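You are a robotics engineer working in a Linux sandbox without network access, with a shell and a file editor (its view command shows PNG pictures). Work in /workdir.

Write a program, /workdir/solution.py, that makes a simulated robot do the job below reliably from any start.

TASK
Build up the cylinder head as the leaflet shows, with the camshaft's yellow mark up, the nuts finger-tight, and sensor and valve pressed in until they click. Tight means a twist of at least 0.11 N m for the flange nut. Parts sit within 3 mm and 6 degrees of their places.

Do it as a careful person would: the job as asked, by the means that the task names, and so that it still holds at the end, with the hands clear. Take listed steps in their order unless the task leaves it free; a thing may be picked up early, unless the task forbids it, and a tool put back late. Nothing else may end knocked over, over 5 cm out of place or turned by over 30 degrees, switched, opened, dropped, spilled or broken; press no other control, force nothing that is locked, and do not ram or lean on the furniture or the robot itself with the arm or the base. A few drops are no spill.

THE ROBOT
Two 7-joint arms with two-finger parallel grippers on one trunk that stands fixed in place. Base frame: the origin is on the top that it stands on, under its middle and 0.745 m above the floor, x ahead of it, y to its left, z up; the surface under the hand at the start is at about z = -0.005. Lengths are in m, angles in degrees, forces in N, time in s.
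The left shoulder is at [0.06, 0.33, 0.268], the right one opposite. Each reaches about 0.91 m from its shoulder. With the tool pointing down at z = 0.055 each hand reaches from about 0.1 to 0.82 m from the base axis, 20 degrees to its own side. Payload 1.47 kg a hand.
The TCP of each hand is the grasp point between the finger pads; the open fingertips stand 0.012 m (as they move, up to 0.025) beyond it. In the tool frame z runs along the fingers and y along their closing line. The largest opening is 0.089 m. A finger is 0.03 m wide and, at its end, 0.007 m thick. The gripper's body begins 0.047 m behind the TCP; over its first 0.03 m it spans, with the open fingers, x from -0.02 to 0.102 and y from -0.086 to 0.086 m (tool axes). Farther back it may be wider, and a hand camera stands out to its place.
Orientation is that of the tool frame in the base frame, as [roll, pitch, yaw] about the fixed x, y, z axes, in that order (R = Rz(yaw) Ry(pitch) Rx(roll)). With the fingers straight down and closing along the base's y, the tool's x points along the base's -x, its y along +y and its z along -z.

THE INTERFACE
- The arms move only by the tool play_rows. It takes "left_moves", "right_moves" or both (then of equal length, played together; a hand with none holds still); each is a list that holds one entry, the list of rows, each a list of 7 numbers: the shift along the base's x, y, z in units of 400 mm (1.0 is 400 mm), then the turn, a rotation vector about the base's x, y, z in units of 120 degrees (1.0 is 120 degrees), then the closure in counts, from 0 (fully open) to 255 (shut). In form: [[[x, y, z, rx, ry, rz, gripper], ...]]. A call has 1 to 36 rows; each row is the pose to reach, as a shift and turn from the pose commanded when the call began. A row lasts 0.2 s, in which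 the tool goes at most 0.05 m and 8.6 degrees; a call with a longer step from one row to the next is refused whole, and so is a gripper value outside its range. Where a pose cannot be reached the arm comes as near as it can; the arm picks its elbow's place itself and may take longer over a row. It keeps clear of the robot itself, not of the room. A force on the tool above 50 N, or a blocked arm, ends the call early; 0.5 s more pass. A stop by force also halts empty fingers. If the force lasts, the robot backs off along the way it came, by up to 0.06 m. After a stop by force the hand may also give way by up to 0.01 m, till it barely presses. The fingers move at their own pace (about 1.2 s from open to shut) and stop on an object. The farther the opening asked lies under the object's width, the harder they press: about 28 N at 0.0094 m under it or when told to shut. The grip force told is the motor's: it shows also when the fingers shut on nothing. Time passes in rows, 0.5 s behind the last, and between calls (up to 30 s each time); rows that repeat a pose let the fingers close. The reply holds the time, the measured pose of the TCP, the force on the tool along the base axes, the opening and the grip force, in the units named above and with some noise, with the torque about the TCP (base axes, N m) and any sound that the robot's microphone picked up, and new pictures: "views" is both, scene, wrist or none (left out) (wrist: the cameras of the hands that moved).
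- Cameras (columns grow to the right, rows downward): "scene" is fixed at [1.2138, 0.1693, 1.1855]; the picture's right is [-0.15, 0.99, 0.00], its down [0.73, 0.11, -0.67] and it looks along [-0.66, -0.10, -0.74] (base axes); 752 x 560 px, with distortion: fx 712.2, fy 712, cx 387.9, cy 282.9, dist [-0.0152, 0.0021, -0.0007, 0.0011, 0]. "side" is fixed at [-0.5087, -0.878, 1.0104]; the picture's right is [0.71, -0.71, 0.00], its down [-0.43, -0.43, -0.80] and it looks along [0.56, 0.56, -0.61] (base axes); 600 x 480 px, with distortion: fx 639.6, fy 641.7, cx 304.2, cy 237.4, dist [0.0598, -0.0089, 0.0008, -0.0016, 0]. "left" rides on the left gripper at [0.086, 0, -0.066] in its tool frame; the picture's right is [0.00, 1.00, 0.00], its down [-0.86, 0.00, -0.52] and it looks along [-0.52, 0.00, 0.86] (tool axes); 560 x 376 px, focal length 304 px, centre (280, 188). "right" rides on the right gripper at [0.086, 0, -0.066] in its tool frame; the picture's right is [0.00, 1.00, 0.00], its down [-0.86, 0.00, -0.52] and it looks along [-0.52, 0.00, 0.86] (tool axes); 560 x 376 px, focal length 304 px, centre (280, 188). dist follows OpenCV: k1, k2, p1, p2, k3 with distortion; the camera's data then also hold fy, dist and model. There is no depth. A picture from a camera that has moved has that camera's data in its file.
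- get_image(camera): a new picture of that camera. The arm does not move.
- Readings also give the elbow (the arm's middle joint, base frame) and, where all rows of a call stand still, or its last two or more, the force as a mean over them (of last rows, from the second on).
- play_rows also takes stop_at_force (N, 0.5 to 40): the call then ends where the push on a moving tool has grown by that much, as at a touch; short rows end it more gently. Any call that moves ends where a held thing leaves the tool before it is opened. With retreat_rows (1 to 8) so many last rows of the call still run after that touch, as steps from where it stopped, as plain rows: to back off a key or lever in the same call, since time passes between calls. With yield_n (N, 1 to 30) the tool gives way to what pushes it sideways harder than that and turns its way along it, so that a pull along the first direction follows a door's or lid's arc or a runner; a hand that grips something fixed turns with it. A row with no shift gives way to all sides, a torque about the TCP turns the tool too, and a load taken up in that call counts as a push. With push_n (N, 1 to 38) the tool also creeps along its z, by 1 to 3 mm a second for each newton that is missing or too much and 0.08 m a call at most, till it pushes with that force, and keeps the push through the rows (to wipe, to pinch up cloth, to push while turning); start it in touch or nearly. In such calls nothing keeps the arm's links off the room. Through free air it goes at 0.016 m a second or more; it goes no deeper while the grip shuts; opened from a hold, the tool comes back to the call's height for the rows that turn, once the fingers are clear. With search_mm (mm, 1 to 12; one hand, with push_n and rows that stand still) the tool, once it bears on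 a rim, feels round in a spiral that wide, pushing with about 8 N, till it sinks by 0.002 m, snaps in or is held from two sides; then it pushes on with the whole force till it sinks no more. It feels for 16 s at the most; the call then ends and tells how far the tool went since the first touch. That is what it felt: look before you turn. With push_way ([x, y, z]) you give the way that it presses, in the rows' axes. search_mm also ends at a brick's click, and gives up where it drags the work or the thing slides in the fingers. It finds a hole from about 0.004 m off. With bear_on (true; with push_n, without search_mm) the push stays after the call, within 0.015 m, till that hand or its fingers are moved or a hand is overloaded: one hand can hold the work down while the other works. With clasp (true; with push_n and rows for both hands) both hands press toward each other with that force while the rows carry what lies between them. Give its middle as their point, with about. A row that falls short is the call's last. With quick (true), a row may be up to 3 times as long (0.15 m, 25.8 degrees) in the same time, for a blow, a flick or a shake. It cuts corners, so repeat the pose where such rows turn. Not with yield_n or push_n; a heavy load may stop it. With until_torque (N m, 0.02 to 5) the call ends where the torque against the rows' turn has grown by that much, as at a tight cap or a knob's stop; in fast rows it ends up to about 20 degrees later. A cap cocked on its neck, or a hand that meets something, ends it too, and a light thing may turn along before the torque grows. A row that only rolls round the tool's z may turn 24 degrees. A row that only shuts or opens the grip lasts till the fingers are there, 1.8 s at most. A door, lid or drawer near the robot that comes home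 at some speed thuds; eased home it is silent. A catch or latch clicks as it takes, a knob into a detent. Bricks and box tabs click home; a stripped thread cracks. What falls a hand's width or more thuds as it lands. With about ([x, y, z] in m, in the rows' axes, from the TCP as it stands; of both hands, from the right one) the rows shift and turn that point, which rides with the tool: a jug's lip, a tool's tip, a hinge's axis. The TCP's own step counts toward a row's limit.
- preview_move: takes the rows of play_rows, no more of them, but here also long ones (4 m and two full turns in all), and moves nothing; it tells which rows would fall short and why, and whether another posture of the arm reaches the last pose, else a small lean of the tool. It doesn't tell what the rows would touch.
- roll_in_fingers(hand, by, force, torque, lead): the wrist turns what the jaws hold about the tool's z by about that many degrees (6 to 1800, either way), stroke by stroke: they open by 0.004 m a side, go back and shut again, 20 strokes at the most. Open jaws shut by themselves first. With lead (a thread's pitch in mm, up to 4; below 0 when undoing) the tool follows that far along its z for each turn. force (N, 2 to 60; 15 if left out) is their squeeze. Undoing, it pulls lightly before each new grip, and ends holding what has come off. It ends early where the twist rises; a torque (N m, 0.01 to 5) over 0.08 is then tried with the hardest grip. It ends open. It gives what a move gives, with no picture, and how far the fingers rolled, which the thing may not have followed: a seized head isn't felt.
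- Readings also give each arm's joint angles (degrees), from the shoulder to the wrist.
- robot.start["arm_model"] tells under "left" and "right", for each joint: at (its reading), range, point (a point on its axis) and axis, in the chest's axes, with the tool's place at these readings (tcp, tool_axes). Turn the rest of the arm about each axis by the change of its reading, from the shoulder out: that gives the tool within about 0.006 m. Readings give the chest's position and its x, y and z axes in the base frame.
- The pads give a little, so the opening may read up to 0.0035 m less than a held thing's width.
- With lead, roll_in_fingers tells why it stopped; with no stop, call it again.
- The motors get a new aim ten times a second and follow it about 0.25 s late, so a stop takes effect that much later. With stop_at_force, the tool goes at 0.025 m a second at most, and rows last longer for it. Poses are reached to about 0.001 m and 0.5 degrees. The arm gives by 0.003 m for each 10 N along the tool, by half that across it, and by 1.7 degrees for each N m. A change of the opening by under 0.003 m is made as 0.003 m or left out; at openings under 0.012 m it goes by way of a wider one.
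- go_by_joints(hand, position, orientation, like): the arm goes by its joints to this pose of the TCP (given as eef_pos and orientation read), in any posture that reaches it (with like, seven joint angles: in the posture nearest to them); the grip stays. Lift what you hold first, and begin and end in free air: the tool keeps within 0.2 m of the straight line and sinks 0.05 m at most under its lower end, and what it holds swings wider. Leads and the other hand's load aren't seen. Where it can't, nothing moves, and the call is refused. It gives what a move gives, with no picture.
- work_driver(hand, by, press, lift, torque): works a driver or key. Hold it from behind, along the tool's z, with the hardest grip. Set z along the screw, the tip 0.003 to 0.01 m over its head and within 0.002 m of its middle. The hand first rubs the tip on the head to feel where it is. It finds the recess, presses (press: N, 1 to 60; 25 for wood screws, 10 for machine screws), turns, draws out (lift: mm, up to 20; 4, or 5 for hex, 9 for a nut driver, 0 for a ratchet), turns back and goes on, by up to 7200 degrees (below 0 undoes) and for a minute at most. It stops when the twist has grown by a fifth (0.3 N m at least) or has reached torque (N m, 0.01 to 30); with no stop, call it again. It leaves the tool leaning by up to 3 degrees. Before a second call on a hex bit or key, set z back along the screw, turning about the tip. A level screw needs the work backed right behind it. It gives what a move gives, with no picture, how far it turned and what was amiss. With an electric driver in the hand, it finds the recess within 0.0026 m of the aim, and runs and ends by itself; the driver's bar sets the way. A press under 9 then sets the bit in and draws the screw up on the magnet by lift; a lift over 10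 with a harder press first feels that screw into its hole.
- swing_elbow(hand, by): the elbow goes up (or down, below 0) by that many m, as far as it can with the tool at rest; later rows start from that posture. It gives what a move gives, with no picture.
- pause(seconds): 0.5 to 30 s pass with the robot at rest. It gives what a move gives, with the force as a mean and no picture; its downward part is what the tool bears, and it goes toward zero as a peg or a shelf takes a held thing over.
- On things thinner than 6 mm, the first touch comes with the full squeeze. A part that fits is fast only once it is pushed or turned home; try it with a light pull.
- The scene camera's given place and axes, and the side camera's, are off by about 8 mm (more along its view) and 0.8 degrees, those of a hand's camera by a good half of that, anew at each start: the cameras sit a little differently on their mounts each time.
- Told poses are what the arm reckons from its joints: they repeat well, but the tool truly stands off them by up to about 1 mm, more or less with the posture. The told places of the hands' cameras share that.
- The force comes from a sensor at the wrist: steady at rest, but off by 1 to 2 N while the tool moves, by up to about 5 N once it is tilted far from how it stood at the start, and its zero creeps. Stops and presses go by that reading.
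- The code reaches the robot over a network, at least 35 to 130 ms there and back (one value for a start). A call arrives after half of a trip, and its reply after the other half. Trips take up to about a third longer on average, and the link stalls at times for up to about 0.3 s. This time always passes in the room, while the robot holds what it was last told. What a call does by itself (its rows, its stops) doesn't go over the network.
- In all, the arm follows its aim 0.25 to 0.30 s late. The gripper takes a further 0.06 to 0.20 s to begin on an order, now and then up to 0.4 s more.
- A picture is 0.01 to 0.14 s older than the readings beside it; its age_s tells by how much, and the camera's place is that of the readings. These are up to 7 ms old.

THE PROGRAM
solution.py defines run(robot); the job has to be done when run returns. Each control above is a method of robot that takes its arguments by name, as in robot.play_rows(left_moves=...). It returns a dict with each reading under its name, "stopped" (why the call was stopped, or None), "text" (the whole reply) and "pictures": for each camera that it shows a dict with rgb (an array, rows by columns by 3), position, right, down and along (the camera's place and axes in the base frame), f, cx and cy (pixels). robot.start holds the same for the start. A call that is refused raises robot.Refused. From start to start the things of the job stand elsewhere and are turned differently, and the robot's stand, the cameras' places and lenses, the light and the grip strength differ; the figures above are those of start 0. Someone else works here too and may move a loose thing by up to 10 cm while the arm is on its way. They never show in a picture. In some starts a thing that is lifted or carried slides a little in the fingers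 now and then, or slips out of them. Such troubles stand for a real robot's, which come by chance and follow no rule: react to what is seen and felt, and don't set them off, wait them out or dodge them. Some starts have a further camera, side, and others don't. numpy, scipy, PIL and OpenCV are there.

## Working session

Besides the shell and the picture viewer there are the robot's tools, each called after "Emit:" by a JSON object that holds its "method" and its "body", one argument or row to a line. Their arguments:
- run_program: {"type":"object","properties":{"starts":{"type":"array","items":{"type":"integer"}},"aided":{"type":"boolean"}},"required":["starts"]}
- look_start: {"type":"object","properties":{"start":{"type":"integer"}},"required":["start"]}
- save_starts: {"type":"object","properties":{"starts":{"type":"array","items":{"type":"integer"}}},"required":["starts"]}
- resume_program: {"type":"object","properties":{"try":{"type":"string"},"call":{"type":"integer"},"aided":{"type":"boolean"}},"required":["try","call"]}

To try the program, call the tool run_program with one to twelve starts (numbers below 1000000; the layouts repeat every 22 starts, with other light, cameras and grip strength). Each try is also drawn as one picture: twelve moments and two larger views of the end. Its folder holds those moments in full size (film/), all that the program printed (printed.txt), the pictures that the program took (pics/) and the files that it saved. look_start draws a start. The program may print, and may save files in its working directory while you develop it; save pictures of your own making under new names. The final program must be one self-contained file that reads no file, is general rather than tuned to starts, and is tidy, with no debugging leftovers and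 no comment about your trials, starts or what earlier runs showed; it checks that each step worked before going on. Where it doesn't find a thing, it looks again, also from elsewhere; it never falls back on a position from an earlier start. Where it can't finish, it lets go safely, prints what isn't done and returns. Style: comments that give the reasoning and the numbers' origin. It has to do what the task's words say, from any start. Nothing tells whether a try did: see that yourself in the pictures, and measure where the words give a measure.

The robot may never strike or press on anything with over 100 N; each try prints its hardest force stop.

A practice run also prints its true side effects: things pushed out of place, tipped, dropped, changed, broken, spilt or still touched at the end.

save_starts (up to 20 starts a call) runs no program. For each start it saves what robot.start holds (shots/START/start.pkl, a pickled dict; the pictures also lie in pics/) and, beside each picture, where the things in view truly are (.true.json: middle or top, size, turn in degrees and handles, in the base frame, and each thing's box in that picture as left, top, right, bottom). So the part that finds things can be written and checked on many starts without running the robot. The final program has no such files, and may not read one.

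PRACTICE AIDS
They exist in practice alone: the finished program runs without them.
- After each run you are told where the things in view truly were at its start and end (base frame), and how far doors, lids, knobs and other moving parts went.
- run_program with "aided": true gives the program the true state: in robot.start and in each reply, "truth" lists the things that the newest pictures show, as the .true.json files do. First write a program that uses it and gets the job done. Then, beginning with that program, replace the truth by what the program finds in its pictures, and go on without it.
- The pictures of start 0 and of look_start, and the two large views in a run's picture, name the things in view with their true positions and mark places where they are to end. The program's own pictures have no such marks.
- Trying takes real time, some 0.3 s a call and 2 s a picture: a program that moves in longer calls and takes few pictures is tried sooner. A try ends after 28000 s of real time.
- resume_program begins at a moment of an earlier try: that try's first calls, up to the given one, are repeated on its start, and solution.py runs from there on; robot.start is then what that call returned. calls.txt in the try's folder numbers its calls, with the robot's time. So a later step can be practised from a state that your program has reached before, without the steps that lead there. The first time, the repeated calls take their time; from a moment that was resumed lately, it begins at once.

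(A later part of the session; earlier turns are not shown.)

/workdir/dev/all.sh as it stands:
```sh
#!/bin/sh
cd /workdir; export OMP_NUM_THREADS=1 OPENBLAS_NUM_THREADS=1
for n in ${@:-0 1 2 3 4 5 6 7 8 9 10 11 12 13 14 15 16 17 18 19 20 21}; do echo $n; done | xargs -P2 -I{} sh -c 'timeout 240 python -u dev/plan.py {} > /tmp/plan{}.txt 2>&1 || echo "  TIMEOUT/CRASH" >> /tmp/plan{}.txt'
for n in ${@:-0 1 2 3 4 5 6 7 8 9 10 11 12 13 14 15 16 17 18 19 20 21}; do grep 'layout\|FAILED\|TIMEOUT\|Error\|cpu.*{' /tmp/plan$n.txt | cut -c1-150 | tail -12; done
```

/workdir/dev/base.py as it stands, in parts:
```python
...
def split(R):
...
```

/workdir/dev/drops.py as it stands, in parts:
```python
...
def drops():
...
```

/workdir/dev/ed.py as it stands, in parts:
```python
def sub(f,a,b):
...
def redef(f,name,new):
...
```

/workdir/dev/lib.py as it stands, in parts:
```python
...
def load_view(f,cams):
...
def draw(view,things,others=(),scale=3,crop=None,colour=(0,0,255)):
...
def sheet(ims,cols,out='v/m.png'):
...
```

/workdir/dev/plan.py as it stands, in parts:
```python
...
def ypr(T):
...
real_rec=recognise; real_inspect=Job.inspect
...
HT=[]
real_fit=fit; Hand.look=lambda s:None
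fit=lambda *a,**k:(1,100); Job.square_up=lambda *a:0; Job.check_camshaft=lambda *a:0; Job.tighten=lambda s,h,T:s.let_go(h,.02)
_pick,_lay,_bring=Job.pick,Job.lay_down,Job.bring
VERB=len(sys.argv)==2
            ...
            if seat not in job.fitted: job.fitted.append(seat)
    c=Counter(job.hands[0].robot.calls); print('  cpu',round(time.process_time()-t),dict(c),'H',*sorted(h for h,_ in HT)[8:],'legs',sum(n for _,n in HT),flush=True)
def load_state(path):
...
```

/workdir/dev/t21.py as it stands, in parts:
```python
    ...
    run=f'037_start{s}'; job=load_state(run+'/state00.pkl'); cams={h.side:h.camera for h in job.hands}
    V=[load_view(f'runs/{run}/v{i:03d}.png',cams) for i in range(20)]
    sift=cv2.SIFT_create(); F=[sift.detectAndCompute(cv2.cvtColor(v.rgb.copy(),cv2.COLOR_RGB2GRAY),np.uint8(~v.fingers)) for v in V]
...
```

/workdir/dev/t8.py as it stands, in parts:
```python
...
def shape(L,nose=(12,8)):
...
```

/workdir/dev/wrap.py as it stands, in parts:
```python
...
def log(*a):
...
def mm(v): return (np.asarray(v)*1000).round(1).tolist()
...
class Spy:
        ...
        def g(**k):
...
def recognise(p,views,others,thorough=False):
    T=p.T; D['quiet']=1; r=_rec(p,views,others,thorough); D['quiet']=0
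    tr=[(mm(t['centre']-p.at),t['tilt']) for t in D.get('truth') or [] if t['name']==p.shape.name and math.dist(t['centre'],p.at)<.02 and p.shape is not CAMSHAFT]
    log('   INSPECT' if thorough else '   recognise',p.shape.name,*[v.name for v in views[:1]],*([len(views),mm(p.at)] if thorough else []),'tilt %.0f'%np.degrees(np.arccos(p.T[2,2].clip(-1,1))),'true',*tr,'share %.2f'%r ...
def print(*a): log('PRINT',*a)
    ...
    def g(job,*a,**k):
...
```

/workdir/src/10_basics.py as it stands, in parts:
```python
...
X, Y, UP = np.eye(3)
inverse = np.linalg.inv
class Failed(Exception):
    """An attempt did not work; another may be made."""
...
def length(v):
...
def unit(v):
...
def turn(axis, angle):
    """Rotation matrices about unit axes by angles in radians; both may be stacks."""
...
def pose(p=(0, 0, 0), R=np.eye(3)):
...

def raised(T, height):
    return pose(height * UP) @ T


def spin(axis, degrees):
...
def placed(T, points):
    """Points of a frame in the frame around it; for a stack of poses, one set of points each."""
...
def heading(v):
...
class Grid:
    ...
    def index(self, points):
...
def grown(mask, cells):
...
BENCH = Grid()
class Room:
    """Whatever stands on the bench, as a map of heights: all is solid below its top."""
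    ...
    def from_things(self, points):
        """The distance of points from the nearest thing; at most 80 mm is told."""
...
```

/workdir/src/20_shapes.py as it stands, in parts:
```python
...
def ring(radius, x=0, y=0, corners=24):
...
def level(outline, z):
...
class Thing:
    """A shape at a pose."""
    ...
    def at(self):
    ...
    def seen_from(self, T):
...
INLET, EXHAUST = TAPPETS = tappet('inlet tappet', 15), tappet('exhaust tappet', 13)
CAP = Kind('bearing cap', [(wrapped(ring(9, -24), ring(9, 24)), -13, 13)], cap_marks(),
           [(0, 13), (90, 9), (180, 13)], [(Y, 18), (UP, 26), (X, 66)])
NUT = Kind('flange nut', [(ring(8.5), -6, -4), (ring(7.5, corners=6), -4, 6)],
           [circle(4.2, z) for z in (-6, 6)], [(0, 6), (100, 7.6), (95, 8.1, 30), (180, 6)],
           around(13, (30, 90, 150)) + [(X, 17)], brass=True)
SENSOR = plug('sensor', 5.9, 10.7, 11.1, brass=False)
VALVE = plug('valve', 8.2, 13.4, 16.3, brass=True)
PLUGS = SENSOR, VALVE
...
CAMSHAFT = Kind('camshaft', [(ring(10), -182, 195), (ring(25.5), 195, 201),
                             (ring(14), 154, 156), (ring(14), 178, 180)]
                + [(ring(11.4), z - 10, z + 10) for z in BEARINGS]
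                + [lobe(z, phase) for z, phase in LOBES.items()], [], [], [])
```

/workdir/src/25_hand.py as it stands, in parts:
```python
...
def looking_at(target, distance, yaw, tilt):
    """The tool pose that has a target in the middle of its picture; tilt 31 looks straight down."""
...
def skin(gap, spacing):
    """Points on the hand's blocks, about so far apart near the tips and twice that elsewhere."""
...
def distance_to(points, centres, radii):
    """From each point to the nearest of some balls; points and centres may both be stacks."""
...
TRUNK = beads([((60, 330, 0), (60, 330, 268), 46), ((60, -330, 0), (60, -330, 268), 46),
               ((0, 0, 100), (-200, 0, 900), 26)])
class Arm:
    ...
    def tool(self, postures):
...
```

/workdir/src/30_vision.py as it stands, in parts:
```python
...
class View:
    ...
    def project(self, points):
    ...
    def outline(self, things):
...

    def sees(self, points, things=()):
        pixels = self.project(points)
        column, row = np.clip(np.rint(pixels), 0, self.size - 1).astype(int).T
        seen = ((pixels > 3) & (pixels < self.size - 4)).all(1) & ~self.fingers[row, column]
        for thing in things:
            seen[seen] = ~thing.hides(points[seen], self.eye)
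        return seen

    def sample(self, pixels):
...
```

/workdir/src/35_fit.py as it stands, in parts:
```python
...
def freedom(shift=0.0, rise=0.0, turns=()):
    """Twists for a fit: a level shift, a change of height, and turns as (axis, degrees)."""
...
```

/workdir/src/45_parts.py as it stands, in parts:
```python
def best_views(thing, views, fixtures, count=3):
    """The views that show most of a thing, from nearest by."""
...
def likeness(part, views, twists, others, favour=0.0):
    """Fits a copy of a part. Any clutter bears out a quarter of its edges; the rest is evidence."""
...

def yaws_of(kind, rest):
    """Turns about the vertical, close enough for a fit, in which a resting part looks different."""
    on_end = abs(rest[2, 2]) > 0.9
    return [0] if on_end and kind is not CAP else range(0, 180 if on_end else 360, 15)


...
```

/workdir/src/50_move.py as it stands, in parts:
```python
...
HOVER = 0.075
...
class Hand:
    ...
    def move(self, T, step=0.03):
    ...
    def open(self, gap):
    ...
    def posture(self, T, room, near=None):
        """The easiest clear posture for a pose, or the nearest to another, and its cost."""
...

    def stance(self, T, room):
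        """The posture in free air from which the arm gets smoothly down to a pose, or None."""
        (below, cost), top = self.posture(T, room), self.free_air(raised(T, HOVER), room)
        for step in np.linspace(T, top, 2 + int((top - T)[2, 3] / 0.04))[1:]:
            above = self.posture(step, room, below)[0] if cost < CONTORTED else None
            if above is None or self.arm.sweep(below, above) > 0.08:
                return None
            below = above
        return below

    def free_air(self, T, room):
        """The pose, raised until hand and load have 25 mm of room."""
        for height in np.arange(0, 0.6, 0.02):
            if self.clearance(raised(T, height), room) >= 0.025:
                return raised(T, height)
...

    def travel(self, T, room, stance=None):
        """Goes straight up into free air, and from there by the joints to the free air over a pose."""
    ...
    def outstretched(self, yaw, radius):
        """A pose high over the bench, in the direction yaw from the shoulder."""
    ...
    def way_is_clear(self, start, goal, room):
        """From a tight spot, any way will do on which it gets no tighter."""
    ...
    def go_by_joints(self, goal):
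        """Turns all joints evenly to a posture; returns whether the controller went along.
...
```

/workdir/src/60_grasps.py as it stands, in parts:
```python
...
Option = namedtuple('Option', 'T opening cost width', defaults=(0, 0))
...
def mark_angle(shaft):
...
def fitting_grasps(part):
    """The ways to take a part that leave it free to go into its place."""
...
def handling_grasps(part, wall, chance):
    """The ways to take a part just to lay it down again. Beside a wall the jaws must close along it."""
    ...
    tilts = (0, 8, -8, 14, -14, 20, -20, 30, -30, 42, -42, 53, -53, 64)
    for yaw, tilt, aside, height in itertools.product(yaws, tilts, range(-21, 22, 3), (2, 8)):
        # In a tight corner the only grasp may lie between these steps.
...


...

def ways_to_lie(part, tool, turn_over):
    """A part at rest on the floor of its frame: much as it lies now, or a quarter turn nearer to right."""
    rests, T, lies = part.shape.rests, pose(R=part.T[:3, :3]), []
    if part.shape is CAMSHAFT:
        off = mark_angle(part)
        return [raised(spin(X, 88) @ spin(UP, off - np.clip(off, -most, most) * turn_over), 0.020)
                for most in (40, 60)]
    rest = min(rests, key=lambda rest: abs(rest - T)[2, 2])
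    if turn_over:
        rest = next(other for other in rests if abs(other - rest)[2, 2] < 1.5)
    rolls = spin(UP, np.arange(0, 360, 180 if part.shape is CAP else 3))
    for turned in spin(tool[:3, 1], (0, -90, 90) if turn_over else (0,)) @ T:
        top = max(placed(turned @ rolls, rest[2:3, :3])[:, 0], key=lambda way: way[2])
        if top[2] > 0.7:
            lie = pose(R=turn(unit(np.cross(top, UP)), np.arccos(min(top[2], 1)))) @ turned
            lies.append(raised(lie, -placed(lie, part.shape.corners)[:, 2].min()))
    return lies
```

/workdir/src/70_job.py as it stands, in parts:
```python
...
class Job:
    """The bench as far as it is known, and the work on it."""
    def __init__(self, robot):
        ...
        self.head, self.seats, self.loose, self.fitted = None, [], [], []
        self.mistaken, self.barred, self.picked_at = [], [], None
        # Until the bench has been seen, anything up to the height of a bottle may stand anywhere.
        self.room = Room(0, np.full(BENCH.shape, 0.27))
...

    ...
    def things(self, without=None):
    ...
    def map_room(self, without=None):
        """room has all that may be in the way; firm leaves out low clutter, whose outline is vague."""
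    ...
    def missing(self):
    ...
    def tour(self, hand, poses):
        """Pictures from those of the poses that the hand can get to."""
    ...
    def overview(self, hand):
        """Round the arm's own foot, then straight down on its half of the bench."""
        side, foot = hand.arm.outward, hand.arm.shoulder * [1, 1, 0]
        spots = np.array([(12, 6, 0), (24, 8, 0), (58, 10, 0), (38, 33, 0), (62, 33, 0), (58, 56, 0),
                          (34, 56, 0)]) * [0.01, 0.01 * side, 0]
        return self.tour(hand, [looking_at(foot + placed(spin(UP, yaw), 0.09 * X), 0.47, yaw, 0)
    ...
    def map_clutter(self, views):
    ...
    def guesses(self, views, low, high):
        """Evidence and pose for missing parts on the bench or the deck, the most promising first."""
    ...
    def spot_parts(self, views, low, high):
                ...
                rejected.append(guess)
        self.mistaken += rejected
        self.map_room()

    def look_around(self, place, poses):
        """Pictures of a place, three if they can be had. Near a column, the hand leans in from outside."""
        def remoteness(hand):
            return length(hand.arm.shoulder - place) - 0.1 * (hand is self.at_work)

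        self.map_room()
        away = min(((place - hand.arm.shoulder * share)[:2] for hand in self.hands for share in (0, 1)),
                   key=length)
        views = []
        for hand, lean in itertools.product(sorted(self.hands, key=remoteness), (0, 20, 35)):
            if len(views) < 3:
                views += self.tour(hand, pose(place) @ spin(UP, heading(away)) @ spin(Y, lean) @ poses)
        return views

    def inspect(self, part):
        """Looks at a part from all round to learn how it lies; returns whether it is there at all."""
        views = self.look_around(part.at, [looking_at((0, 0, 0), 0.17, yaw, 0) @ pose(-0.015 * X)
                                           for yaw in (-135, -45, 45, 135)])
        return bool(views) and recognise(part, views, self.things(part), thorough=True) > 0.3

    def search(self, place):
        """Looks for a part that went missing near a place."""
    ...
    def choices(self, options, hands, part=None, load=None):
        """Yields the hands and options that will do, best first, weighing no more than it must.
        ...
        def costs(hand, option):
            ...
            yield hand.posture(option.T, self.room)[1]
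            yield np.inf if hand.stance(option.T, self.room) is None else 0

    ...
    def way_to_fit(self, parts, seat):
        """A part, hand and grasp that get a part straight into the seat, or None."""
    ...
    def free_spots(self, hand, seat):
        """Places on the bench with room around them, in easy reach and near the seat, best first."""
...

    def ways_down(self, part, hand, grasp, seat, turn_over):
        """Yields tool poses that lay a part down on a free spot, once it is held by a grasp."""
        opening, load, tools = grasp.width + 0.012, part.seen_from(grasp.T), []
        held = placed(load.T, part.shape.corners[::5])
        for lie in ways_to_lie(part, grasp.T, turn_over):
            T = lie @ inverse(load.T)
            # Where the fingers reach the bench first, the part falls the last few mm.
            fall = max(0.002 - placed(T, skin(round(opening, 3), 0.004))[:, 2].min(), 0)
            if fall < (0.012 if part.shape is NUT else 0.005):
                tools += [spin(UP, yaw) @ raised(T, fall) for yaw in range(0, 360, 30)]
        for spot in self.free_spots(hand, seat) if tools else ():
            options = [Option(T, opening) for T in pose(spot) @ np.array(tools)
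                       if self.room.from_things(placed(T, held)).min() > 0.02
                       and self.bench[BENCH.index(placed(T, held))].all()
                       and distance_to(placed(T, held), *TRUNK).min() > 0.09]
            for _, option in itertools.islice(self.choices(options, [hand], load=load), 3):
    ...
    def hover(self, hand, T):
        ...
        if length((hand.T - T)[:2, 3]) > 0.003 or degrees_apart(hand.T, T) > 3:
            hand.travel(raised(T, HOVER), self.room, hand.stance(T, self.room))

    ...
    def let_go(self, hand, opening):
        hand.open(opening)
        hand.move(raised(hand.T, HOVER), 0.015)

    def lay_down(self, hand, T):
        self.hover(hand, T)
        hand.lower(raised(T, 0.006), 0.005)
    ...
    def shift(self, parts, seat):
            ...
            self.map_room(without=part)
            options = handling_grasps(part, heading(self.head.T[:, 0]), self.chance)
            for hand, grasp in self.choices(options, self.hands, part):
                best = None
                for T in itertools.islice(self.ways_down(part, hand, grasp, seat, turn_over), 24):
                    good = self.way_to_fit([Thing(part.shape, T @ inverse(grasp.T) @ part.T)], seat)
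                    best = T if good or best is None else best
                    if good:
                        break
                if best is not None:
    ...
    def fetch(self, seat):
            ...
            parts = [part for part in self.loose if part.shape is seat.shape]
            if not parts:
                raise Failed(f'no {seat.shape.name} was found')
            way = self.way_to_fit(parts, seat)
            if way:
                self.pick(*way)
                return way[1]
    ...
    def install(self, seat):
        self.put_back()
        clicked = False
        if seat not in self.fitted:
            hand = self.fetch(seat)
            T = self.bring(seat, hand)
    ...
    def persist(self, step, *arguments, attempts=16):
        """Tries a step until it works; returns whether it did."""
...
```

View /workdir/v/m.png

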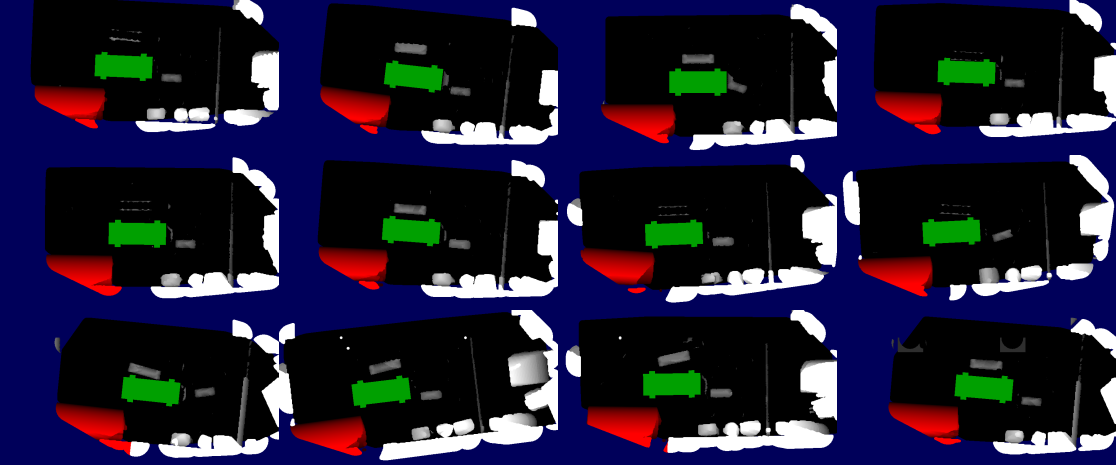

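```bash
cd /workdir && cat > /tmp/e.py <<'EOF'
exec(open('dev/ed.py').read())
redef('60','ways_to_lie','''
def ways_to_lie(part, tool, turn_over):
    """How a part may be turned to be laid down: much as it lies, or a quarter turn nearer to right."""
    rests, T, lies = part.shape.rests, pose(R=part.T[:3, :3]), []
    if part.shape is CAMSHAFT:
        off = mark_angle(part)
        return [spin(X, 88) @ spin(UP, off - np.clip(off, -most, most) * turn_over)
                for most in (40, 60)]
    rest = min(rests, key=lambda rest: abs(rest - T)[2, 2])
    if turn_over:
        rest = next(other for other in rests if abs(other - rest)[2, 2] < 1.5)
    rolls = spin(UP, np.arange(0, 360, 180 if part.shape is CAP else 3))
    # A nut is too low to be held through a quarter turn, but past 48 degrees it topples by itself.
    most = turn_over * (65 if part.shape is NUT else 90)
    for turned in spin(tool[:3, 1], sorted({0, -most, most})) @ T:
        top = max(placed(turned @ rolls, rest[2:3, :3])[:, 0], key=lambda way: way[2])
        if top[2] > 0.72:
            remainder = np.arccos(min(top[2], 1)) * (part.shape is not NUT)
            lies.append(pose(R=turn(unit(np.cross(top, UP)), remainder)) @ turned)
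    return lies


def layings(part, grasp, turn_over):
    """Tool poses that lay a part on the floor of their frame, once it is held by a grasp."""
    shell, found = skin(round(grasp.width + 0.012, 3), 0.012), []
    for lie in ways_to_lie(part, grasp.T, turn_over):
        height = 0.020 if part.shape is CAMSHAFT else -placed(lie, part.shape.corners)[:, 2].min()
        T = raised(lie, height) @ inverse(part.T) @ grasp.T
        # Where the fingers reach the bench first, the part falls the last few mm.
        fall = max(0.002 - placed(T, shell)[:, 2].min(), 0)
        if fall < 0.005:
            found.append(raised(T, fall))
    return found
''')
redef('70','ways_down','''
    def ways_down(self, part, hand, grasp, seat, turn_over):
        """Yields tool poses that lay a part down on a free spot, once it is held by a grasp."""
        load = part.seen_from(grasp.T)
        held = placed(load.T, part.shape.corners[::5])
        tools = [spin(UP, yaw) @ T
                 for T in layings(part, grasp, turn_over) for yaw in range(0, 360, 30)]
        for spot in self.free_spots(hand, seat) if tools else ():
            options = [Option(T, grasp.width + 0.012) for T in pose(spot) @ np.array(tools)
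                       if self.room.from_things(placed(T, held)).min() > 0.02
                       and self.bench[BENCH.index(placed(T, held))].all()
                       and distance_to(placed(T, held), *TRUNK).min() > 0.09]
            for _, option in itertools.islice(self.choices(options, [hand], load=load), 3):
                yield option.T
''')
sub('70','''            options = handling_grasps(part, heading(self.head.T[:, 0]), self.chance)
''','''            options = handling_grasps(part, heading(self.head.T[:, 0]), self.chance)
            options = [grasp for grasp in options if layings(part, grasp, turn_over)]
''')
sub('70','''                    good = self.way_to_fit([Thing(part.shape, T @ inverse(grasp.T) @ part.T)], seat)
                    best = T if good or best is None else best
                    if good:
''','''                    laid = Thing(part.shape, T @ inverse(grasp.T) @ part.T)
                    good = self.way_to_fit([laid], seat)
                    best = T if good or best is None else best
                    if good or not fitting_grasps(laid):
''')
sub('70','''        hand.open(opening)
        hand.move(raised(hand.T, HOVER), 0.015)
''','''        hand.open(opening)
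        # The part is down, whether or not the hand gets all the way up just now.
        with contextlib.suppress(Failed):
            hand.move(raised(hand.T, HOVER), 0.015)
''')
sub('70','''                          (34, 56, 0)]) * [0.01, 0.01 * side, 0]''','''                          (34, 56, 0)] + [(40, 82, 0), (15, 76, 0)] * bool(side > 0)) * [0.01, 0.01 * side, 0]''')
sub('70','''"""Round the arm's own foot, then straight down on its half of the bench."""''','''"""Round the arm's own foot, then straight down on its side. On the left a second bench adjoins."""''')
sub('50','''        (below, cost), top = self.posture(T, room), self.free_air(raised(T, HOVER), room)
''','''        below, cost = self.posture(T, room)
        top = self.free_air(raised(T, 0.03 if self.load else HOVER), room)
''')
sub('50',"np.arange(0, 0.6, 0.02)","np.arange(0, 0.6, 0.01)")
redef('50','swing','''
    def stations(self, ends, room):
        """Postures that a way may lead through: over and around its ends, and high over the bench."""
        tools = self.arm.tool(ends)
        steps = np.r_[np.outer((0.05, 0.11, 0.16, 0.22, 0.32), UP), level(ring(0.12, corners=5), 0.05)]
        places = [(pose(step) @ T, end) for end, T in zip(ends, tools) for step in steps]
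        places += [(raised(self.outstretched(yaw, 0.36), height), None)
                   for yaw in range(-120, 121, 30) for height in {0, -0.17 * bool(self.load)}]
        if self.load:
            sides = np.r_[ring(0.12, corners=8), ring(0.22, corners=8)]
            places += [(self.free_air(pose((*side, z - T[2, 3])) @ T, room), end)
                       for end, T in zip(ends, tools) for side in sides for z in tools[:, 2, 3]]
        found = [self.posture(T, room, near) for T, near in places]
        return [posture for posture, cost in found if cost < np.inf]

    def swing(self, goal, room):
        """Takes the cheapest clear chain of joint moves; a stop costs as much as 30 degrees of travel.

        A part that slips rolls about as far as it fell. So a load is kept low for as long as may be.
        """
        ends = np.array([self.joints, goal])
        postures = np.array([*ends, *self.stations(ends, room)])
        cost = length((postures[:, None] - postures) * [1, 2, 1, 1, 0.5, 0.5, 0.3]) + 30
        if self.load:
            places = placed(self.arm.tool(postures), self.load.at[None])
            lines = np.linspace(places, places.swapaxes(0, 1), 9)
            cost *= ((lines[..., 2] - room.floor)**2).mean(0) + 0.05**2
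            # Ways that lead straight through something are tried last.
            cost[room.from_things(lines).min(0) < 0.015] *= 20
        here = refusals = 0
        clear = functools.cache(lambda a, b: self.way_is_clear(postures[a], postures[b], room))
        while here != 1:
            following = dijkstra(cost, indices=1, return_predecessors=True)[1]
            if following[here] < 0 or refusals > 3:
                raise Failed('there is no clear way')
            a = here
            while a != 1 and clear(a, following[a]):
                a = following[a]
            if a == 1 and self.go_by_joints(postures[following[here]]):
                here = following[here]
                continue
            if a == 1:
                a, refusals, postures[here] = here, refusals + 1, self.joints
                clear.cache_clear()
            cost[a, following[a]] = cost[following[a], a] = np.inf
''')
sub('45','''def yaws_of(''','''def changed_place(before, after, head, added):
    """Where on the head the pictures from all sides have changed, other than by the added parts."""
    cells = np.mgrid[-0.08:0.081:0.004, -0.2:0.201:0.004, 0:0.1:0.004]
    points, votes = placed(head.T, cells.reshape(3, -1).T), np.zeros(cells[0].size)
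    pairs = [(old, new) for old in before for new in after if length(old.eye - new.eye) < 0.005]
    for old, new in pairs:
        # The arm's pose repeats to 1 mm, so both pictures have all but the same lines of sight.
        was, now = (view.sample(view.project(points).reshape(-1, cells.shape[3], 2)).reshape(-1, 3)
                    for view in (old, new))
        change = length((now - was - np.median(now - was, 0)) * [1, 2, 1])
        votes += np.where(new.sees(points, hidden=grown(new.outline(added), 2)),
                          np.clip(change / 0.15 - 1, 0, 1), 0.4) / len(pairs)
    score = ndimage.gaussian_filter(votes.reshape(cells[0].shape)**4, 1.5, mode='constant')
    return points[score.argmax()], score.max()


def tumbled(kind, place, views, others):
    """The best likeness of a part that lies near a place, turned in any way at all."""
    twists = freedom(0.005, 0.005, [(axis, 15) for axis in (X, Y, UP)])
    parts = [Thing(kind, T) for T in pose(place, Rot.random(150, random_state=0).as_matrix())]
    for kept in (40, 12, 6, 1):
        found = heapq.nlargest(kept, (likeness(part, views, twists, others) for part in parts),
                               key=lambda each: each.evidence)
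        parts = [each.part for each in found]
    return found[0]


def yaws_of(''')
sub('30','''    def sees(self, points, things=()):
        pixels = self.project(points)
        column, row = np.clip(np.rint(pixels), 0, self.size - 1).astype(int).T
        seen = ((pixels > 3) & (pixels < self.size - 4)).all(1) & ~self.fingers[row, column]
''','''    def sees(self, points, things=(), hidden=False):
        """Which points are in the picture, and neither behind things nor on hidden pixels."""
        pixels, hidden = self.project(points), self.fingers | hidden
        column, row = np.clip(np.rint(pixels), 0, self.size - 1).astype(int).T
        seen = ((pixels > 3) & (pixels < self.size - 4)).all(1) & ~hidden[row, column]
''')
sub('70','''        self.mistaken += rejected
        self.map_room()
''','''        self.mistaken += rejected
        self.map_room()
        if self.missing() and self.as_it_was:
            self.spot_on_head()

    def portraits(self):
        """The whole head from four sides, always from the same places."""
        self.map_room()
        return self.tour(self.hands[0], [
            self.head.T @ looking_at((0, y, 0.03), 0.28, yaw, -5) @ pose(-0.05 * X)
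            for y, yaw in ((0.09, 0), (-0.09, 0), (-0.09, 180), (0.09, 180))])

    def spot_on_head(self):
        """Among the bores and studs a fallen part may lie in any way, so it is found by the change."""
        views, count = self.as_it_was
        place, score = changed_place(views, self.portraits(), self.head, self.fitted[count:])
        views = self.close_ups(place) if score > 0.2 else []
        found = [tumbled(kind, place, views, self.things())
                 for kind in self.missing() if views and kind is not CAMSHAFT]
        best = max(found, key=lambda each: each.evidence, default=None)
        if best and best.share > 0.34:
            self.loose.append(best.part)
            self.map_room()
''')
redef('70','inspect','''
    def close_ups(self, place):
        return self.look_around(place, [looking_at((0, 0, 0), 0.17, yaw, 0) @ pose(-0.015 * X)
                                        for yaw in (-135, -45, 45, 135)])

    def inspect(self, part):
        """Looks at a part from all round to learn how it lies; returns whether it is there at all."""
        views = self.close_ups(part.at)
        return bool(views) and recognise(part, views, self.things(part), thorough=True) > 0.34
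''')
sub('70','''        self.mistaken, self.barred, self.picked_at = [], [], None
''','''        self.mistaken, self.barred, self.picked_at, self.as_it_was = [], [], None, None
''')
sub('70','''            if not parts:
                raise Failed(f'no {seat.shape.name} was found')
''','''            if not parts:
                raise Failed(f'no {seat.shape.name} was found')
            # One that has fallen on the head comes first, or it would be in the way of the others.
            parts = [part for part in parts if part.at[2] > self.head.at[2]] or parts
''')
sub('70','''        clicked = False
        if seat not in self.fitted:
''','''        if not self.as_it_was or self.seats[self.as_it_was[1]].shape is not seat.shape:
            self.as_it_was = self.portraits(), len(self.fitted)
        clicked = False
        if seat not in self.fitted:
''')
sub('60',"range(-21, 22, 3), (2, 8)):","range(-21, 22, 3), (2, 8, 16)):")
EOF
python /tmp/e.py; cat > dev/t23.py <<'EOF'
exec(open('dev/drops.py').read())
run='037_start33'; job=load_state(run+'/state00.pkl'); cams={h.side:h.camera for h in job.hands}
fs=sorted(glob.glob(f'runs/{run}/v*.png')); ds=[json.load(open(f[:-4]+'.json')) for f in fs]
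print([(k,'/'.join(g[0][1]['stack'][-2:]),len(g)) for k,g in ((g[0][0],g) for g in (list(g) for _,g in itertools.groupby(enumerate(ds),key=lambda x:x[1]['stack']))) if len(g)>3][:14])
EOF
timeout 100 python dev/t23.py; sed -i 's/^real_fit=fit; Hand.look=lambda s:None/real_fit=fit; Hand.look=lambda s:s.T/' dev/plan.py; cat >> dev/plan.py <<'EOF'
EOF
sed -i "s/'legs',sum(n for _,n in HT),flush=True)/'legs',sum(n for _,n in HT),'portraits',len(job.as_it_was[0]),flush=True)/" dev/plan.py; sh dev/all.sh 0 1 | sed 's/{.*}//'
```

```text
[(0, 'begin/survey', 32), (41, 'search', 4), (45, 'search/spot_parts', 8), (56, 'install/lay_down', 4), (63, 'install/lay_down', 4), (70, 'install/lay_down', 4), (77, 'install/lay_down', 4), (84, 'install/lay_down', 4), (91, 'install/lay_down', 4), (96, 'search', 4), (102, 'search', 4), (106, 'search/spot_parts', 12), (118, 'install/survey', 32), (150, 'survey/spot_parts', 4)]
layout 0
  cpu 85  H 20 20 21 21 21 21 21 21 21 21 21 21 21 22 22 22 29 33 legs 63 portraits 4
layout 1
  FAILED bearing cap [0.373 0.067 0.146] the place is out of reach
  FAILED bearing cap [0.392 0.233 0.146] the place is out of reach
  FAILED bearing cap [ 0.355 -0.099  0.146] the place is out of reach
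  cpu 90  H 20 20 20 20 20 20 20 20 20 20 21 21 29 legs 52 portraits 4
```

```bash
cd /workdir && cat > /tmp/e.py <<'EOF'
exec(open('dev/ed.py').read())
sub('50','''    def stance(self, T, room):
        """The posture in free air from which the arm gets smoothly down to a pose, or None."""
        below, cost = self.posture(T, room)
        top = self.free_air(raised(T, 0.03 if self.load else HOVER), room)
''','''    def stance(self, T, room, bringing):
        """The posture in free air from which the arm gets smoothly down to a pose, or None."""
        below, cost = self.posture(T, room)
        top = self.free_air(raised(T, 0.03 if bringing else HOVER), room)
''')
sub('70',"hand.stance(option.T, self.room) is None","hand.stance(option.T, self.room, bool(load)) is None")
sub('70',"hand.stance(T, self.room))","hand.stance(T, self.room, bool(hand.load)))")
EOF
python /tmp/e.py; cat > dev/t23.py <<'EOF'
exec(open('dev/drops.py').read())
run='037_start33'; job=load_state(run+'/state03.pkl'); cams={h.side:h.camera for h in job.hands}
V=lambda a,b:[load_view(f'runs/{run}/v{i:03d}.png',cams) for i in range(a,b)]
A,B=V(20,32),V(138,150)
tr=[t for t in json.load(open(B[-1].name[:-4]+'.json'))['truth'] if t['centre'][2]>.08]; print([(t['name'],t['centre'],t['tilt']) for t in tr]); print([s.at for s in job.fitted])
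for added in (job.fitted[:2],job.fitted[:1]+job.fitted[2:3],job.fitted[1:]):
    t=time.time(); side=[v for v in B if v.hand=='right']; p,sc=changed_place(A,side,job.head,added); print(p,sc,time.time()-t)
p=np.array(max(tr,key=lambda t:t['tilt'])['centre'])+[.003,-.003,.004]
W=best_views(Thing(INLET,pose(p)),B,[job.head],4); t=time.time(); b=tumbled(INLET,p,W,[job.head]); print(b[:2],b.part.at,np.degrees(np.arccos(b.part.T[2,2])),time.time()-t)
sheet([draw(v,[b.part],crop=45) for v in W],4)
EOF
export OMP_NUM_THREADS=1; (sh dev/all.sh 1 | sed 's/{.*}//') & timeout 200 python dev/t23.py; wait
```

```text
layout 1
  cpu 103  H 20 20 20 20 20 20 20 20 20 20 21 21 22 22 22 23 29 legs 63 portraits 4Traceback (most recent call last):
  File "/workdir/dev/t23.py", line 2, in <module>
    run='037_start33'; job=load_state(run+'/state03.pkl'); cams={h.side:h.camera for h in job.hands}
                           ~~~~~~~~~~^^^^^^^^^^^^^^^^^^^^
  File "<string>", line 68, in load_state
FileNotFoundError: [Errno 2] No such file or directory: '/workdir/runs/037_start33/state03.pkl'
```

View /workdir/v/m.png

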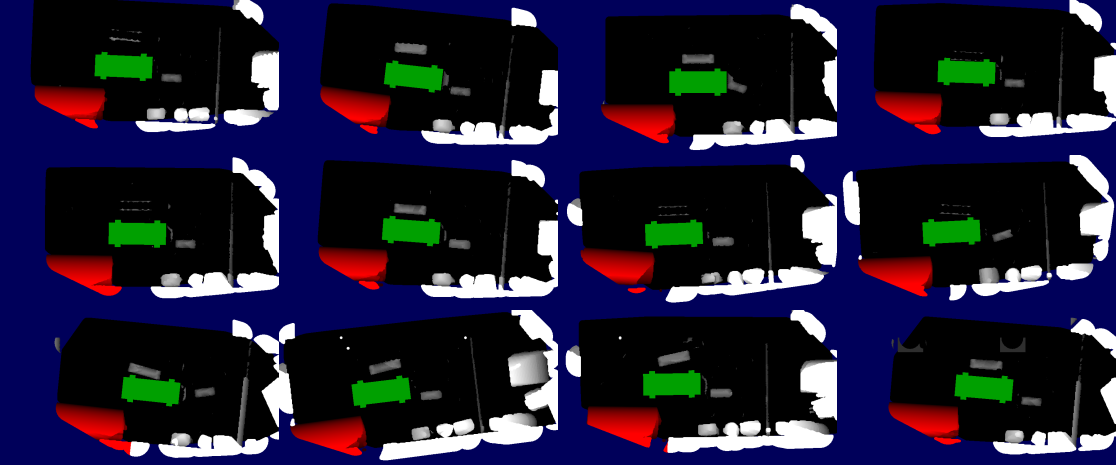

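```bash
cd /workdir && sed -i "s/state03.pkl')/state00.pkl'); job.fitted=job.seats[:3]/" dev/t23.py; OMP_NUM_THREADS=1 timeout 200 python dev/t23.py
```

```text
[('inlet tappet', [0.406, -0.063, 0.125], 180), ('inlet tappet', [0.419, -0.242, 0.109], 0), ('inlet tappet', [0.414, -0.206, 0.109], 0)]
[array([ 0.4186, -0.2417,  0.1092]), array([ 0.4143, -0.206 ,  0.1092]), array([ 0.3986, -0.0769,  0.1092])]
[ 0.3948 -0.0784  0.1127] 0.07274104190110647 0.11407232284545898
[ 0.4172 -0.1966  0.1127] 0.23780460266947173 0.11250615119934082
[ 0.4224 -0.2402  0.1047] 0.10105119611799965 0.11272907257080078
(np.float64(384.626919458474), np.float64(0.5798047596700545)) [ 0.4056 -0.0628  0.1244] 179.54873091042836 7.578388929367065
```

View /workdir/v/m.png

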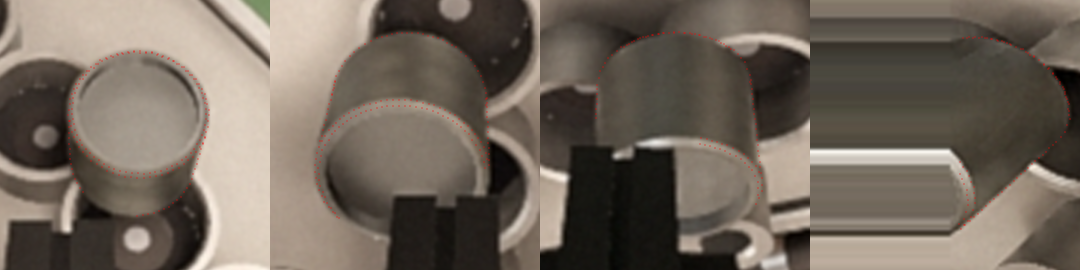

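```bash
cd /workdir && cat > dev/t24.py <<'EOF'
# standing plug in 037_start38: search views -> guesses -> inspect
exec(open('dev/drops.py').read())
for run in ARGS:
    L=open(f'runs/{run}/log.txt').read().split('\n'); k=next(i for i,l in enumerate(L) if re.search('INJECT \w+ (valve|sensor)|(valve|sensor) slipped',l)); print(L[k])
    stn=[re.search(r'STATE (\d+)',x)[1] for x in L[:k] if 'STATE' in x][-1]; job=load_state(f'{run}/state{int(stn):02d}.pkl'); cams={h.side:h.camera for h in job.hands}
    kind=SENSOR if 'valve' in L[k] else VALVE; job.loose=[p for p in job.loose if p.shape is not kind]; job.picked_at=pose()
    fs=sorted(glob.glob(f'runs/{run}/v*.png')); ds=[json.load(open(f[:-4]+'.json')) for f in fs]
    G=[list(g) for _,g in itertools.groupby([i for i,d in enumerate(ds) if d['fitted']==int(stn)],key=lambda i:ds[i]['stack'])]
    g=next(g for g in G if ds[g[0]]['stack'][-1]=='search'); V=[load_view(fs[i],cams) for i in g]; place=np.array(eval(next(x for x in L[k:] if '] search [' in x).split('search ')[1]))/1e3
    t=time.time(); gs=job.guesses(V,place[:2]-.25,place[:2]+.25); print(job.missing().total(),[(round(e,2),q.at.round(3),round(q.T[2,2])) for e,q in gs[:3]],time.time()-t)
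    g=next(g for g in G if ds[g[0]]['stack'][-1]=='survey'); V=[load_view(fs[i],cams) for i in g]; job.map_clutter(V)
    gs=job.guesses(V,(-.04,-.74),(.78,.96)); print([(round(e,2),q.at.round(3),round(q.T[2,2])) for e,q in gs[:3]])
    W=[load_view(fs[i],cams) for g in G for i in g if ds[i]['stack'][-1]=='spot_parts'][:40]; p=gs[0][1]; W=best_views(p,W,[job.head],4)
    print(real_rec(p,W,job.things(),True),p.at,p.T[2,2])
EOF
cat > dev/mc.py <<'EOF'
# Monte Carlo: can a dropped part be fetched and brought? args: seed, count, mode
exec(open('dev/drops.py').read()); fit=lambda *a,**k:(1,100); recognise=lambda *a,**k:1; VERB=False
seed,count,mode=int(ARGS[0]),int(ARGS[1]),ARGS[2]; rng=np.random.default_rng(seed); LAY=[]
def lay(s,hand,T): LAY.append(ypr(T).split()[-1]); _lay(s,hand,T)
def ins(s,p):
    rest=min(p.shape.rests,key=lambda r:abs(r-p.T)[2,2]); p.T=pose([*p.at[:2],s.floor])@spin(UP,heading(p.T[:3,2])+90 if abs(rest[2,2])<.9 else heading(p.T[:3,0]))@rest; return True
Job.lay_down=lay; Job.inspect=ins; Job.portraits=lambda s:[]; _print=print; print=lambda *a,**k:0
for n in range(count):
    s=rng.choice([22,23,24,25,26,27,28,29,32,33,37,38]); job=load_state(f'037_start{s}/state00.pkl'); k=rng.choice([1,5,9,12,13,14,18,19] if mode!='odd' else [12,18,19]); seat=job.seats[k]; kind=seat.shape
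    job.fitted=job.seats[:k]; order=[x.shape for x in job.seats]; job.loose=[p for p in job.loose if order.index(p.shape)>k]; job.map_room()
    rest=kind.rests[rng.integers(mode=='odd',len(kind.rests))] if kind not in PLUGS or mode=='odd' else kind.rests[0]
    for _ in range(4000):
        p=Thing(kind,pose([rng.uniform(.1,.7),rng.uniform(-.55,.6),job.floor])@spin(UP,rng.uniform(0,360))@rest); P=placed(p.T,kind.corners); i=BENCH.index(P)
        d=job.room.from_things(P).min(); 
        if d<.001 or not job.bench[i].all() or distance_to(P,*TRUNK).min()<.02: continue
        leaf=job.leaflet[BENCH.index(P+.012*X)].any(); wall=Room(job.floor,np.full(BENCH.shape,-1.),[job.head]).from_things(P).min()<.008 if mode=='wall' and d<.008 else 0
        if (mode=='leaf' and leaf) or (mode=='wall' and wall) or (mode=='odd' and d>.02) or mode=='any': break
    job.loose.append(p); LAY.clear(); t=time.process_time(); at=p.at; rel=placed(inverse(job.head.T),at)
    def nosurvey(): raise Failed('survey')
    job.survey=nosurvey; ok=job.persist(job.install,seat,attempts=3)
    _print('ok ' if ok else 'BAD',s,kind.name,'tilt %.0f'%np.degrees(np.arccos(rest[2,2])),(at[:2]*1e3).round(),'rel',(rel[:2]*1e3).round(),'setb',job.setbacks,'lays',*LAY,'cpu %.0f'%(time.process_time()-t),flush=True)
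EOF
export OMP_NUM_THREADS=1; (timeout 250 python dev/t24.py 037_start38; timeout 300 python dev/mc.py 1 10 odd) > /tmp/a.txt 2>&1 & timeout 500 python dev/mc.py 2 14 leaf; wait; cat /tmp/a.txt
```

```text
ok  37 bearing cap tilt 0 [ 462. -420.] rel [  98. -356.] setb 0 lays cpu 1
ok  25 sensor tilt 90 [ 455. -189.] rel [ 118. -220.] setb 0 lays 0 cpu 6
ok  33 flange nut tilt 180 [ 546. -284.] rel [ 122. -159.] setb 0 lays -73 -65 cpu 11
ok  29 flange nut tilt 100 [ 529. -423.] rel [ 136. -368.] setb 0 lays 0 -65 cpu 10
ok  22 sensor tilt 90 [ 411. -292.] rel [ 115. -284.] setb 0 lays 0 cpu 6
ok  25 flange nut tilt 180 [ 465. -149.] rel [ 127. -180.] setb 0 lays -65 -65 cpu 11
ok  29 bearing cap tilt 90 [ 517. -407.] rel [ 124. -351.] setb 0 lays 0 -68 cpu 11
ok  24 bearing cap tilt 90 [606. -11.] rel [ 197. -113.] setb 1 lays 6 0 0 0 0 0 -69 cpu 35
ok  29 bearing cap tilt 180 [ 521. -299.] rel [ 134. -244.] setb 0 lays -73 0 0 -68 cpu 28
/workdir/dev/t24.py:4: SyntaxWarning: invalid escape sequence '\w'
  L=open(f'runs/{run}/log.txt').read().split('\n'); k=next(i for i,l in enumerate(L) if re.search('INJECT \w+ (valve|sensor)|(valve|sensor) slipped',l)); print(L[k])
[2427 c1113] INJECT lift valve [295.8, 245.0, 41.0]
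1 [(np.float64(1.55), array([0.298, 0.236, 0.014]), -1), (np.float64(0.57), array([0.298, 0.236, 0.02 ]), 1), (np.float64(0.15), array([0.317, 0.291, 0.002]), 0)] 17.671544790267944
[(np.float64(1.42), array([0.298, 0.236, 0.014]), -1), (np.float64(0.47), array([0.297, 0.236, 0.02 ]), 1)]
0.5660267112741298 [0.2973 0.2368 0.0143] -1.0
ok  27 sensor tilt 0 [186. 541.] rel [-220.  474.] setb 0 lays -70 cpu 10
ok  38 valve tilt 180 [ 372. -396.] rel [  39. -542.] setb 0 lays -71 cpu 11
ok  37 flange nut tilt 95 [ 376. -478.] rel [  10. -412.] setb 0 lays -65 cpu 5
ok  25 valve tilt 0 [189. 393.] rel [-167.  352.] setb 0 lays -59 cpu 12
ok  33 valve tilt 0 [487. 278.] rel [131. 407.] setb 0 lays -71 cpu 11
ok  24 valve tilt 180 [115. 224.] rel [-293.  124.] setb 0 lays -59 cpu 13
ok  38 valve tilt 180 [227. 406.] rel [-176.  244.] setb 0 lays -68 0 cpu 20
ok  37 valve tilt 0 [164. 178.] rel [-190.  248.] setb 0 lays -67 cpu 12
ok  22 valve tilt 0 [ 254. -466.] rel [ -34. -464.] setb 0 lays -71 cpu 10
ok  29 valve tilt 0 [452. 416.] rel [101. 474.] setb 0 lays -70 cpu 10Traceback (most recent call last):
  File "/workdir/dev/mc.py", line 20, in <module>
    job.survey=nosurvey; ok=job.persist(job.install,seat,attempts=3)
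                            ~~~~~~~~~~~^^^^^^^^^^^^^^^^^^^^^^^^^^^^^
  File "/workdir/src/70_job.py", line 545, in persist
    step(*arguments)
    ~~~~^^^^^^^^^^^^
  File "/workdir/src/70_job.py", line 526, in install
    self.tighten(hand, T)
    ~~~~~~~~~~~~^^^^^^^^^
  File "<string>", line 28, in <lambda>
  File "/workdir/src/70_job.py", line 374, in let_go
    hand.move(raised(hand.T, HOVER), 0.015)
    ~~~~~~~~~^^^^^^^^^^^^^^^^^^^^^^^^^^^^^^
  File "/workdir/src/50_move.py", line 75, in move
    if self.feel(T, step):
       ~~~~~~~~~^^^^^^^^^
  File "/workdir/src/50_move.py", line 72, in feel
    return self.call('play_rows', **rows, **how)
           ~~~~~~~~~^^^^^^^^^^^^^^^^^^^^^^^^^^^^
  File "/workdir/src/50_move.py", line 47, in call
    self.reply = getattr(self.robot, control)(**arguments)
                 ~~~~~~~~~~~~~~~~~~~~~~~~~~~~^^^^^^^^^^^^^
  File "<string>", line 9, in play_rows
  File "<string>", line 14, in play_rows
ValueError: attempt to get argmin of an empty sequence
```

```bash
cd /workdir && cat > /tmp/e.py <<'EOF'
exec(open('dev/ed.py').read())
sub('50','def stance(self, T, room, bringing):','def stance(self, T, room, height=HOVER):')
sub('50','raised(T, 0.03 if bringing else HOVER)','raised(T, height)')
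sub('70',"hand.stance(option.T, self.room, bool(load)) is None","hand.stance(option.T, self.room) is None")
sub('70',"""            hand.travel(raised(T, HOVER), self.room, hand.stance(T, self.room, bool(hand.load)))""","""            stance = hand.stance(T, self.room, 0.03 if hand.load else HOVER)
            hand.travel(raised(T, HOVER), self.room, stance)""")
EOF
python /tmp/e.py; cat > /tmp/a.py <<'EOF'
exec(open('dev/drops.py').read())
job=load_state('037_start24/state00.pkl'); job.loose=[]; job.map_room()
for kind,r in((CAP,1),(CAP,2),(NUT,1),(NUT,2),(NUT,3),(EXHAUST,1),(SENSOR,1)):
  p=Thing(kind,pose([.35,-.3,job.floor])@spin(UP,40)@kind.rests[r]); R=[]
  for g in handling_grasps(p,0,job.chance)[::2]:
    for lie in ways_to_lie(p,g.T,True):
        T=raised(lie,-placed(lie,p.shape.corners)[:,2].min())@inverse(p.T)@g.T
        R.append((round(1e3*max(0,.002-placed(T,skin(round(g.width+.012,3),.012))[:,2].min()),1),round(g.cost),ypr(g.T).split()[-1],ypr(T).split()[-1],round(g.width*1e3)))
  R.sort(); print(kind.name,r,[sum(x[0]<k for x in R) for k in (2,5,8)],*[' '.join(map(str,x))+';' for x in sorted([x for x in R if x[0]<8],key=lambda x:x[1]+8*x[0])[:4]])
EOF
timeout 200 python /tmp/a.py
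```

```text
bearing cap 1 [np.int64(33), np.int64(44), np.int64(53)] 0.2 112 21 -69 66; 0.0 120 20 -70 66; 0.0 123 -65 25 66; 3.7 99 22 -68 66;
bearing cap 2 [np.int64(64), np.int64(112), np.int64(182)] 1.7 90 20 -70 66; 0.0 117 30 -60 66; 0.0 118 29 -61 66; 2.3 101 28 -62 66;
flange nut 1 [np.int64(27), np.int64(45), np.int64(73)] 1.4 3 0 -65 17; 0.0 30 6 -59 17; 0.0 35 0 -65 15; 4.1 3 0 -65 17;
flange nut 2 [np.int64(73), np.int64(111), np.int64(154)] 1.9 0 0 -65 17; 0.9 24 6 -59 17; 1.9 17 0 -65 17; 0.0 35 0 -65 13;
flange nut 3 [np.int64(916), np.int64(1408), np.int64(1960)] 0.1 16 0 -65 17; 0.1 16 0 -65 17; 0.1 16 0 -65 17; 0.1 16 0 -65 17;
exhaust tappet 1 [np.int64(67), np.int64(94), np.int64(114)] 0.0 44 17 -73 26; 0.2 43 18 -72 26; 2.9 34 19 -71 26; 2.6 37 18 -72 26;
sensor 1 [np.int64(1023), np.int64(1510), np.int64(2002)] 0.0 30 21 -69 21; 0.0 32 23 -67 21; 0.2 31 21 -69 21; 0.4 31 21 -69 21;
```

```bash
cd /workdir && grep -n "def stance" src/50_move.py && cat > /tmp/e.py <<'EOF'
exec(open('dev/ed.py').read())
sub('70','''            options = [Option(T, grasp.width + 0.012) for T in pose(spot) @ np.array(tools)
''','''            # With some chance in it, a part is not laid the same awkward way time after time.
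            options = [Option(T, grasp.width + 0.012, self.chance.uniform(0, 40))
                       for T in pose(spot) @ np.array(tools)
''')
EOF
python /tmp/e.py; export OMP_NUM_THREADS=1; (timeout 400 python dev/mc.py 3 16 wall) > /tmp/a.txt 2>&1 & timeout 400 python dev/mc.py 4 18 leaf; wait; echo; cat /tmp/a.txt
```

```text
154:    def stance(self, T, room, height=HOVER):
ok  32 valve tilt 90 [ 473. -277.] rel [ 121. -439.] setb 0 lays 0 cpu 7
ok  23 inlet tappet tilt 180 [ 418. -459.] rel [ 104. -518.] setb 0 lays -74 -70 cpu 14
ok  32 flange nut tilt 95 [ 474. -306.] rel [ 125. -468.] setb 0 lays 0 -65 cpu 10
ok  23 inlet tappet tilt 180 [ 417. -465.] rel [ 105. -524.] setb 0 lays -70 -70 cpu 16
ok  23 inlet tappet tilt 0 [ 441. -347.] rel [ 115. -403.] setb 0 lays cpu 1
ok  38 bearing cap tilt 180 [ 455. -212.] rel [ 105. -351.] setb 0 lays -69 -71 cpu 10
ok  38 inlet tappet tilt 90 [ 472. -142.] rel [ 116. -280.] setb 0 lays 0 0 -74 cpu 22
ok  28 flange nut tilt 180 [ 487. -349.] rel [  87. -300.] setb 0 lays -59 0 -65 cpu 14
ok  37 valve tilt 90 [ 476. -155.] rel [116. -90.] setb 0 lays -11 cpu 7
ok  22 flange nut tilt 180 [ 425. -228.] rel [ 127. -220.] setb 0 lays -65 -65 cpu 9
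ok  28 valve tilt 90 [ 450. -439.] rel [  46. -388.] setb 0 lays -8 cpu 6
ok  32 exhaust tappet tilt 180 [ 488. -192.] rel [ 127. -353.] setb 0 lays -73 0 0 -69 cpu 31
ok  33 flange nut tilt 0 [ 576. -258.] rel [ 154. -136.] setb 0 lays -7 cpu 7
ok  29 flange nut tilt 95 [ 526. -428.] rel [ 133. -373.] setb 0 lays 0 -71 cpu 10
ok  38 flange nut tilt 100 [ 459. -439.] rel [ 129. -577.] setb 0 lays 0 -65 cpu 9
ok  37 exhaust tappet tilt 180 [ 489. -254.] rel [ 127. -190.] setb 0 lays -59 -74 cpu 15
ok  22 exhaust tappet tilt 90 [ 413. -480.] rel [ 126. -471.] setb 0 lays 0 0 -73 cpu 23
ok  29 sensor tilt 90 [ 505. -308.] rel [ 117. -252.] setb 0 lays 0 cpu 6

ok  33 inlet tappet tilt 0 [ 498. -174.] rel [ 87. -44.] setb 0 lays 8 cpu 8
ok  24 valve tilt 90 [508. 182.] rel [100.  81.] setb 0 lays -5 cpu 7
ok  23 flange nut tilt 95 [471. 237.] rel [ 79. 179.] setb 0 lays 9 -65 cpu 10
ok  24 flange nut tilt 180 [379. -97.] rel [ -30. -198.] setb 0 lays -48 -65 cpu 10
ok  33 flange nut tilt 100 [ 479. -332.] rel [  49. -198.] setb 1 lays -65 -65 cpu 15
ok  37 flange nut tilt 180 [ 339. -262.] rel [ -23. -195.] setb 0 lays 22 -65 -70 cpu 24
ok  38 bearing cap tilt 0 [248.  -9.] rel [-118. -167.] setb 0 lays cpu 1
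ok  29 valve tilt 90 [ 291. -118.] rel [-87. -52.] setb 0 lays 14 cpu 8
ok  22 bearing cap tilt 0 [ 382. -211.] rel [  83. -204.] setb 0 lays cpu 1
ok  32 bearing cap tilt 90 [502.  62.] rel [114. -99.] setb 0 lays 10 34 cpu 10
ok  25 valve tilt 90 [238. 153.] rel [-110.  115.] setb 0 lays 0 cpu 9
ok  29 flange nut tilt 180 [ 464. -122.] rel [ 86. -64.] setb 0 lays -59 -74 cpu 10
ok  22 flange nut tilt 180 [388.  38.] rel [78. 45.] setb 0 lays -58 -65 cpu 10
ok  32 inlet tappet tilt 180 [316. -23.] rel [ -62. -203.] setb 0 lays -69 -69 cpu 15
ok  26 exhaust tappet tilt 0 [ 336. -116.] rel [ -48. -202.] setb 0 lays 14 cpu 9
ok  29 bearing cap tilt 180 [308. 149.] rel [-57. 214.] setb 0 lays 13 -61 -67 cpu 16
```

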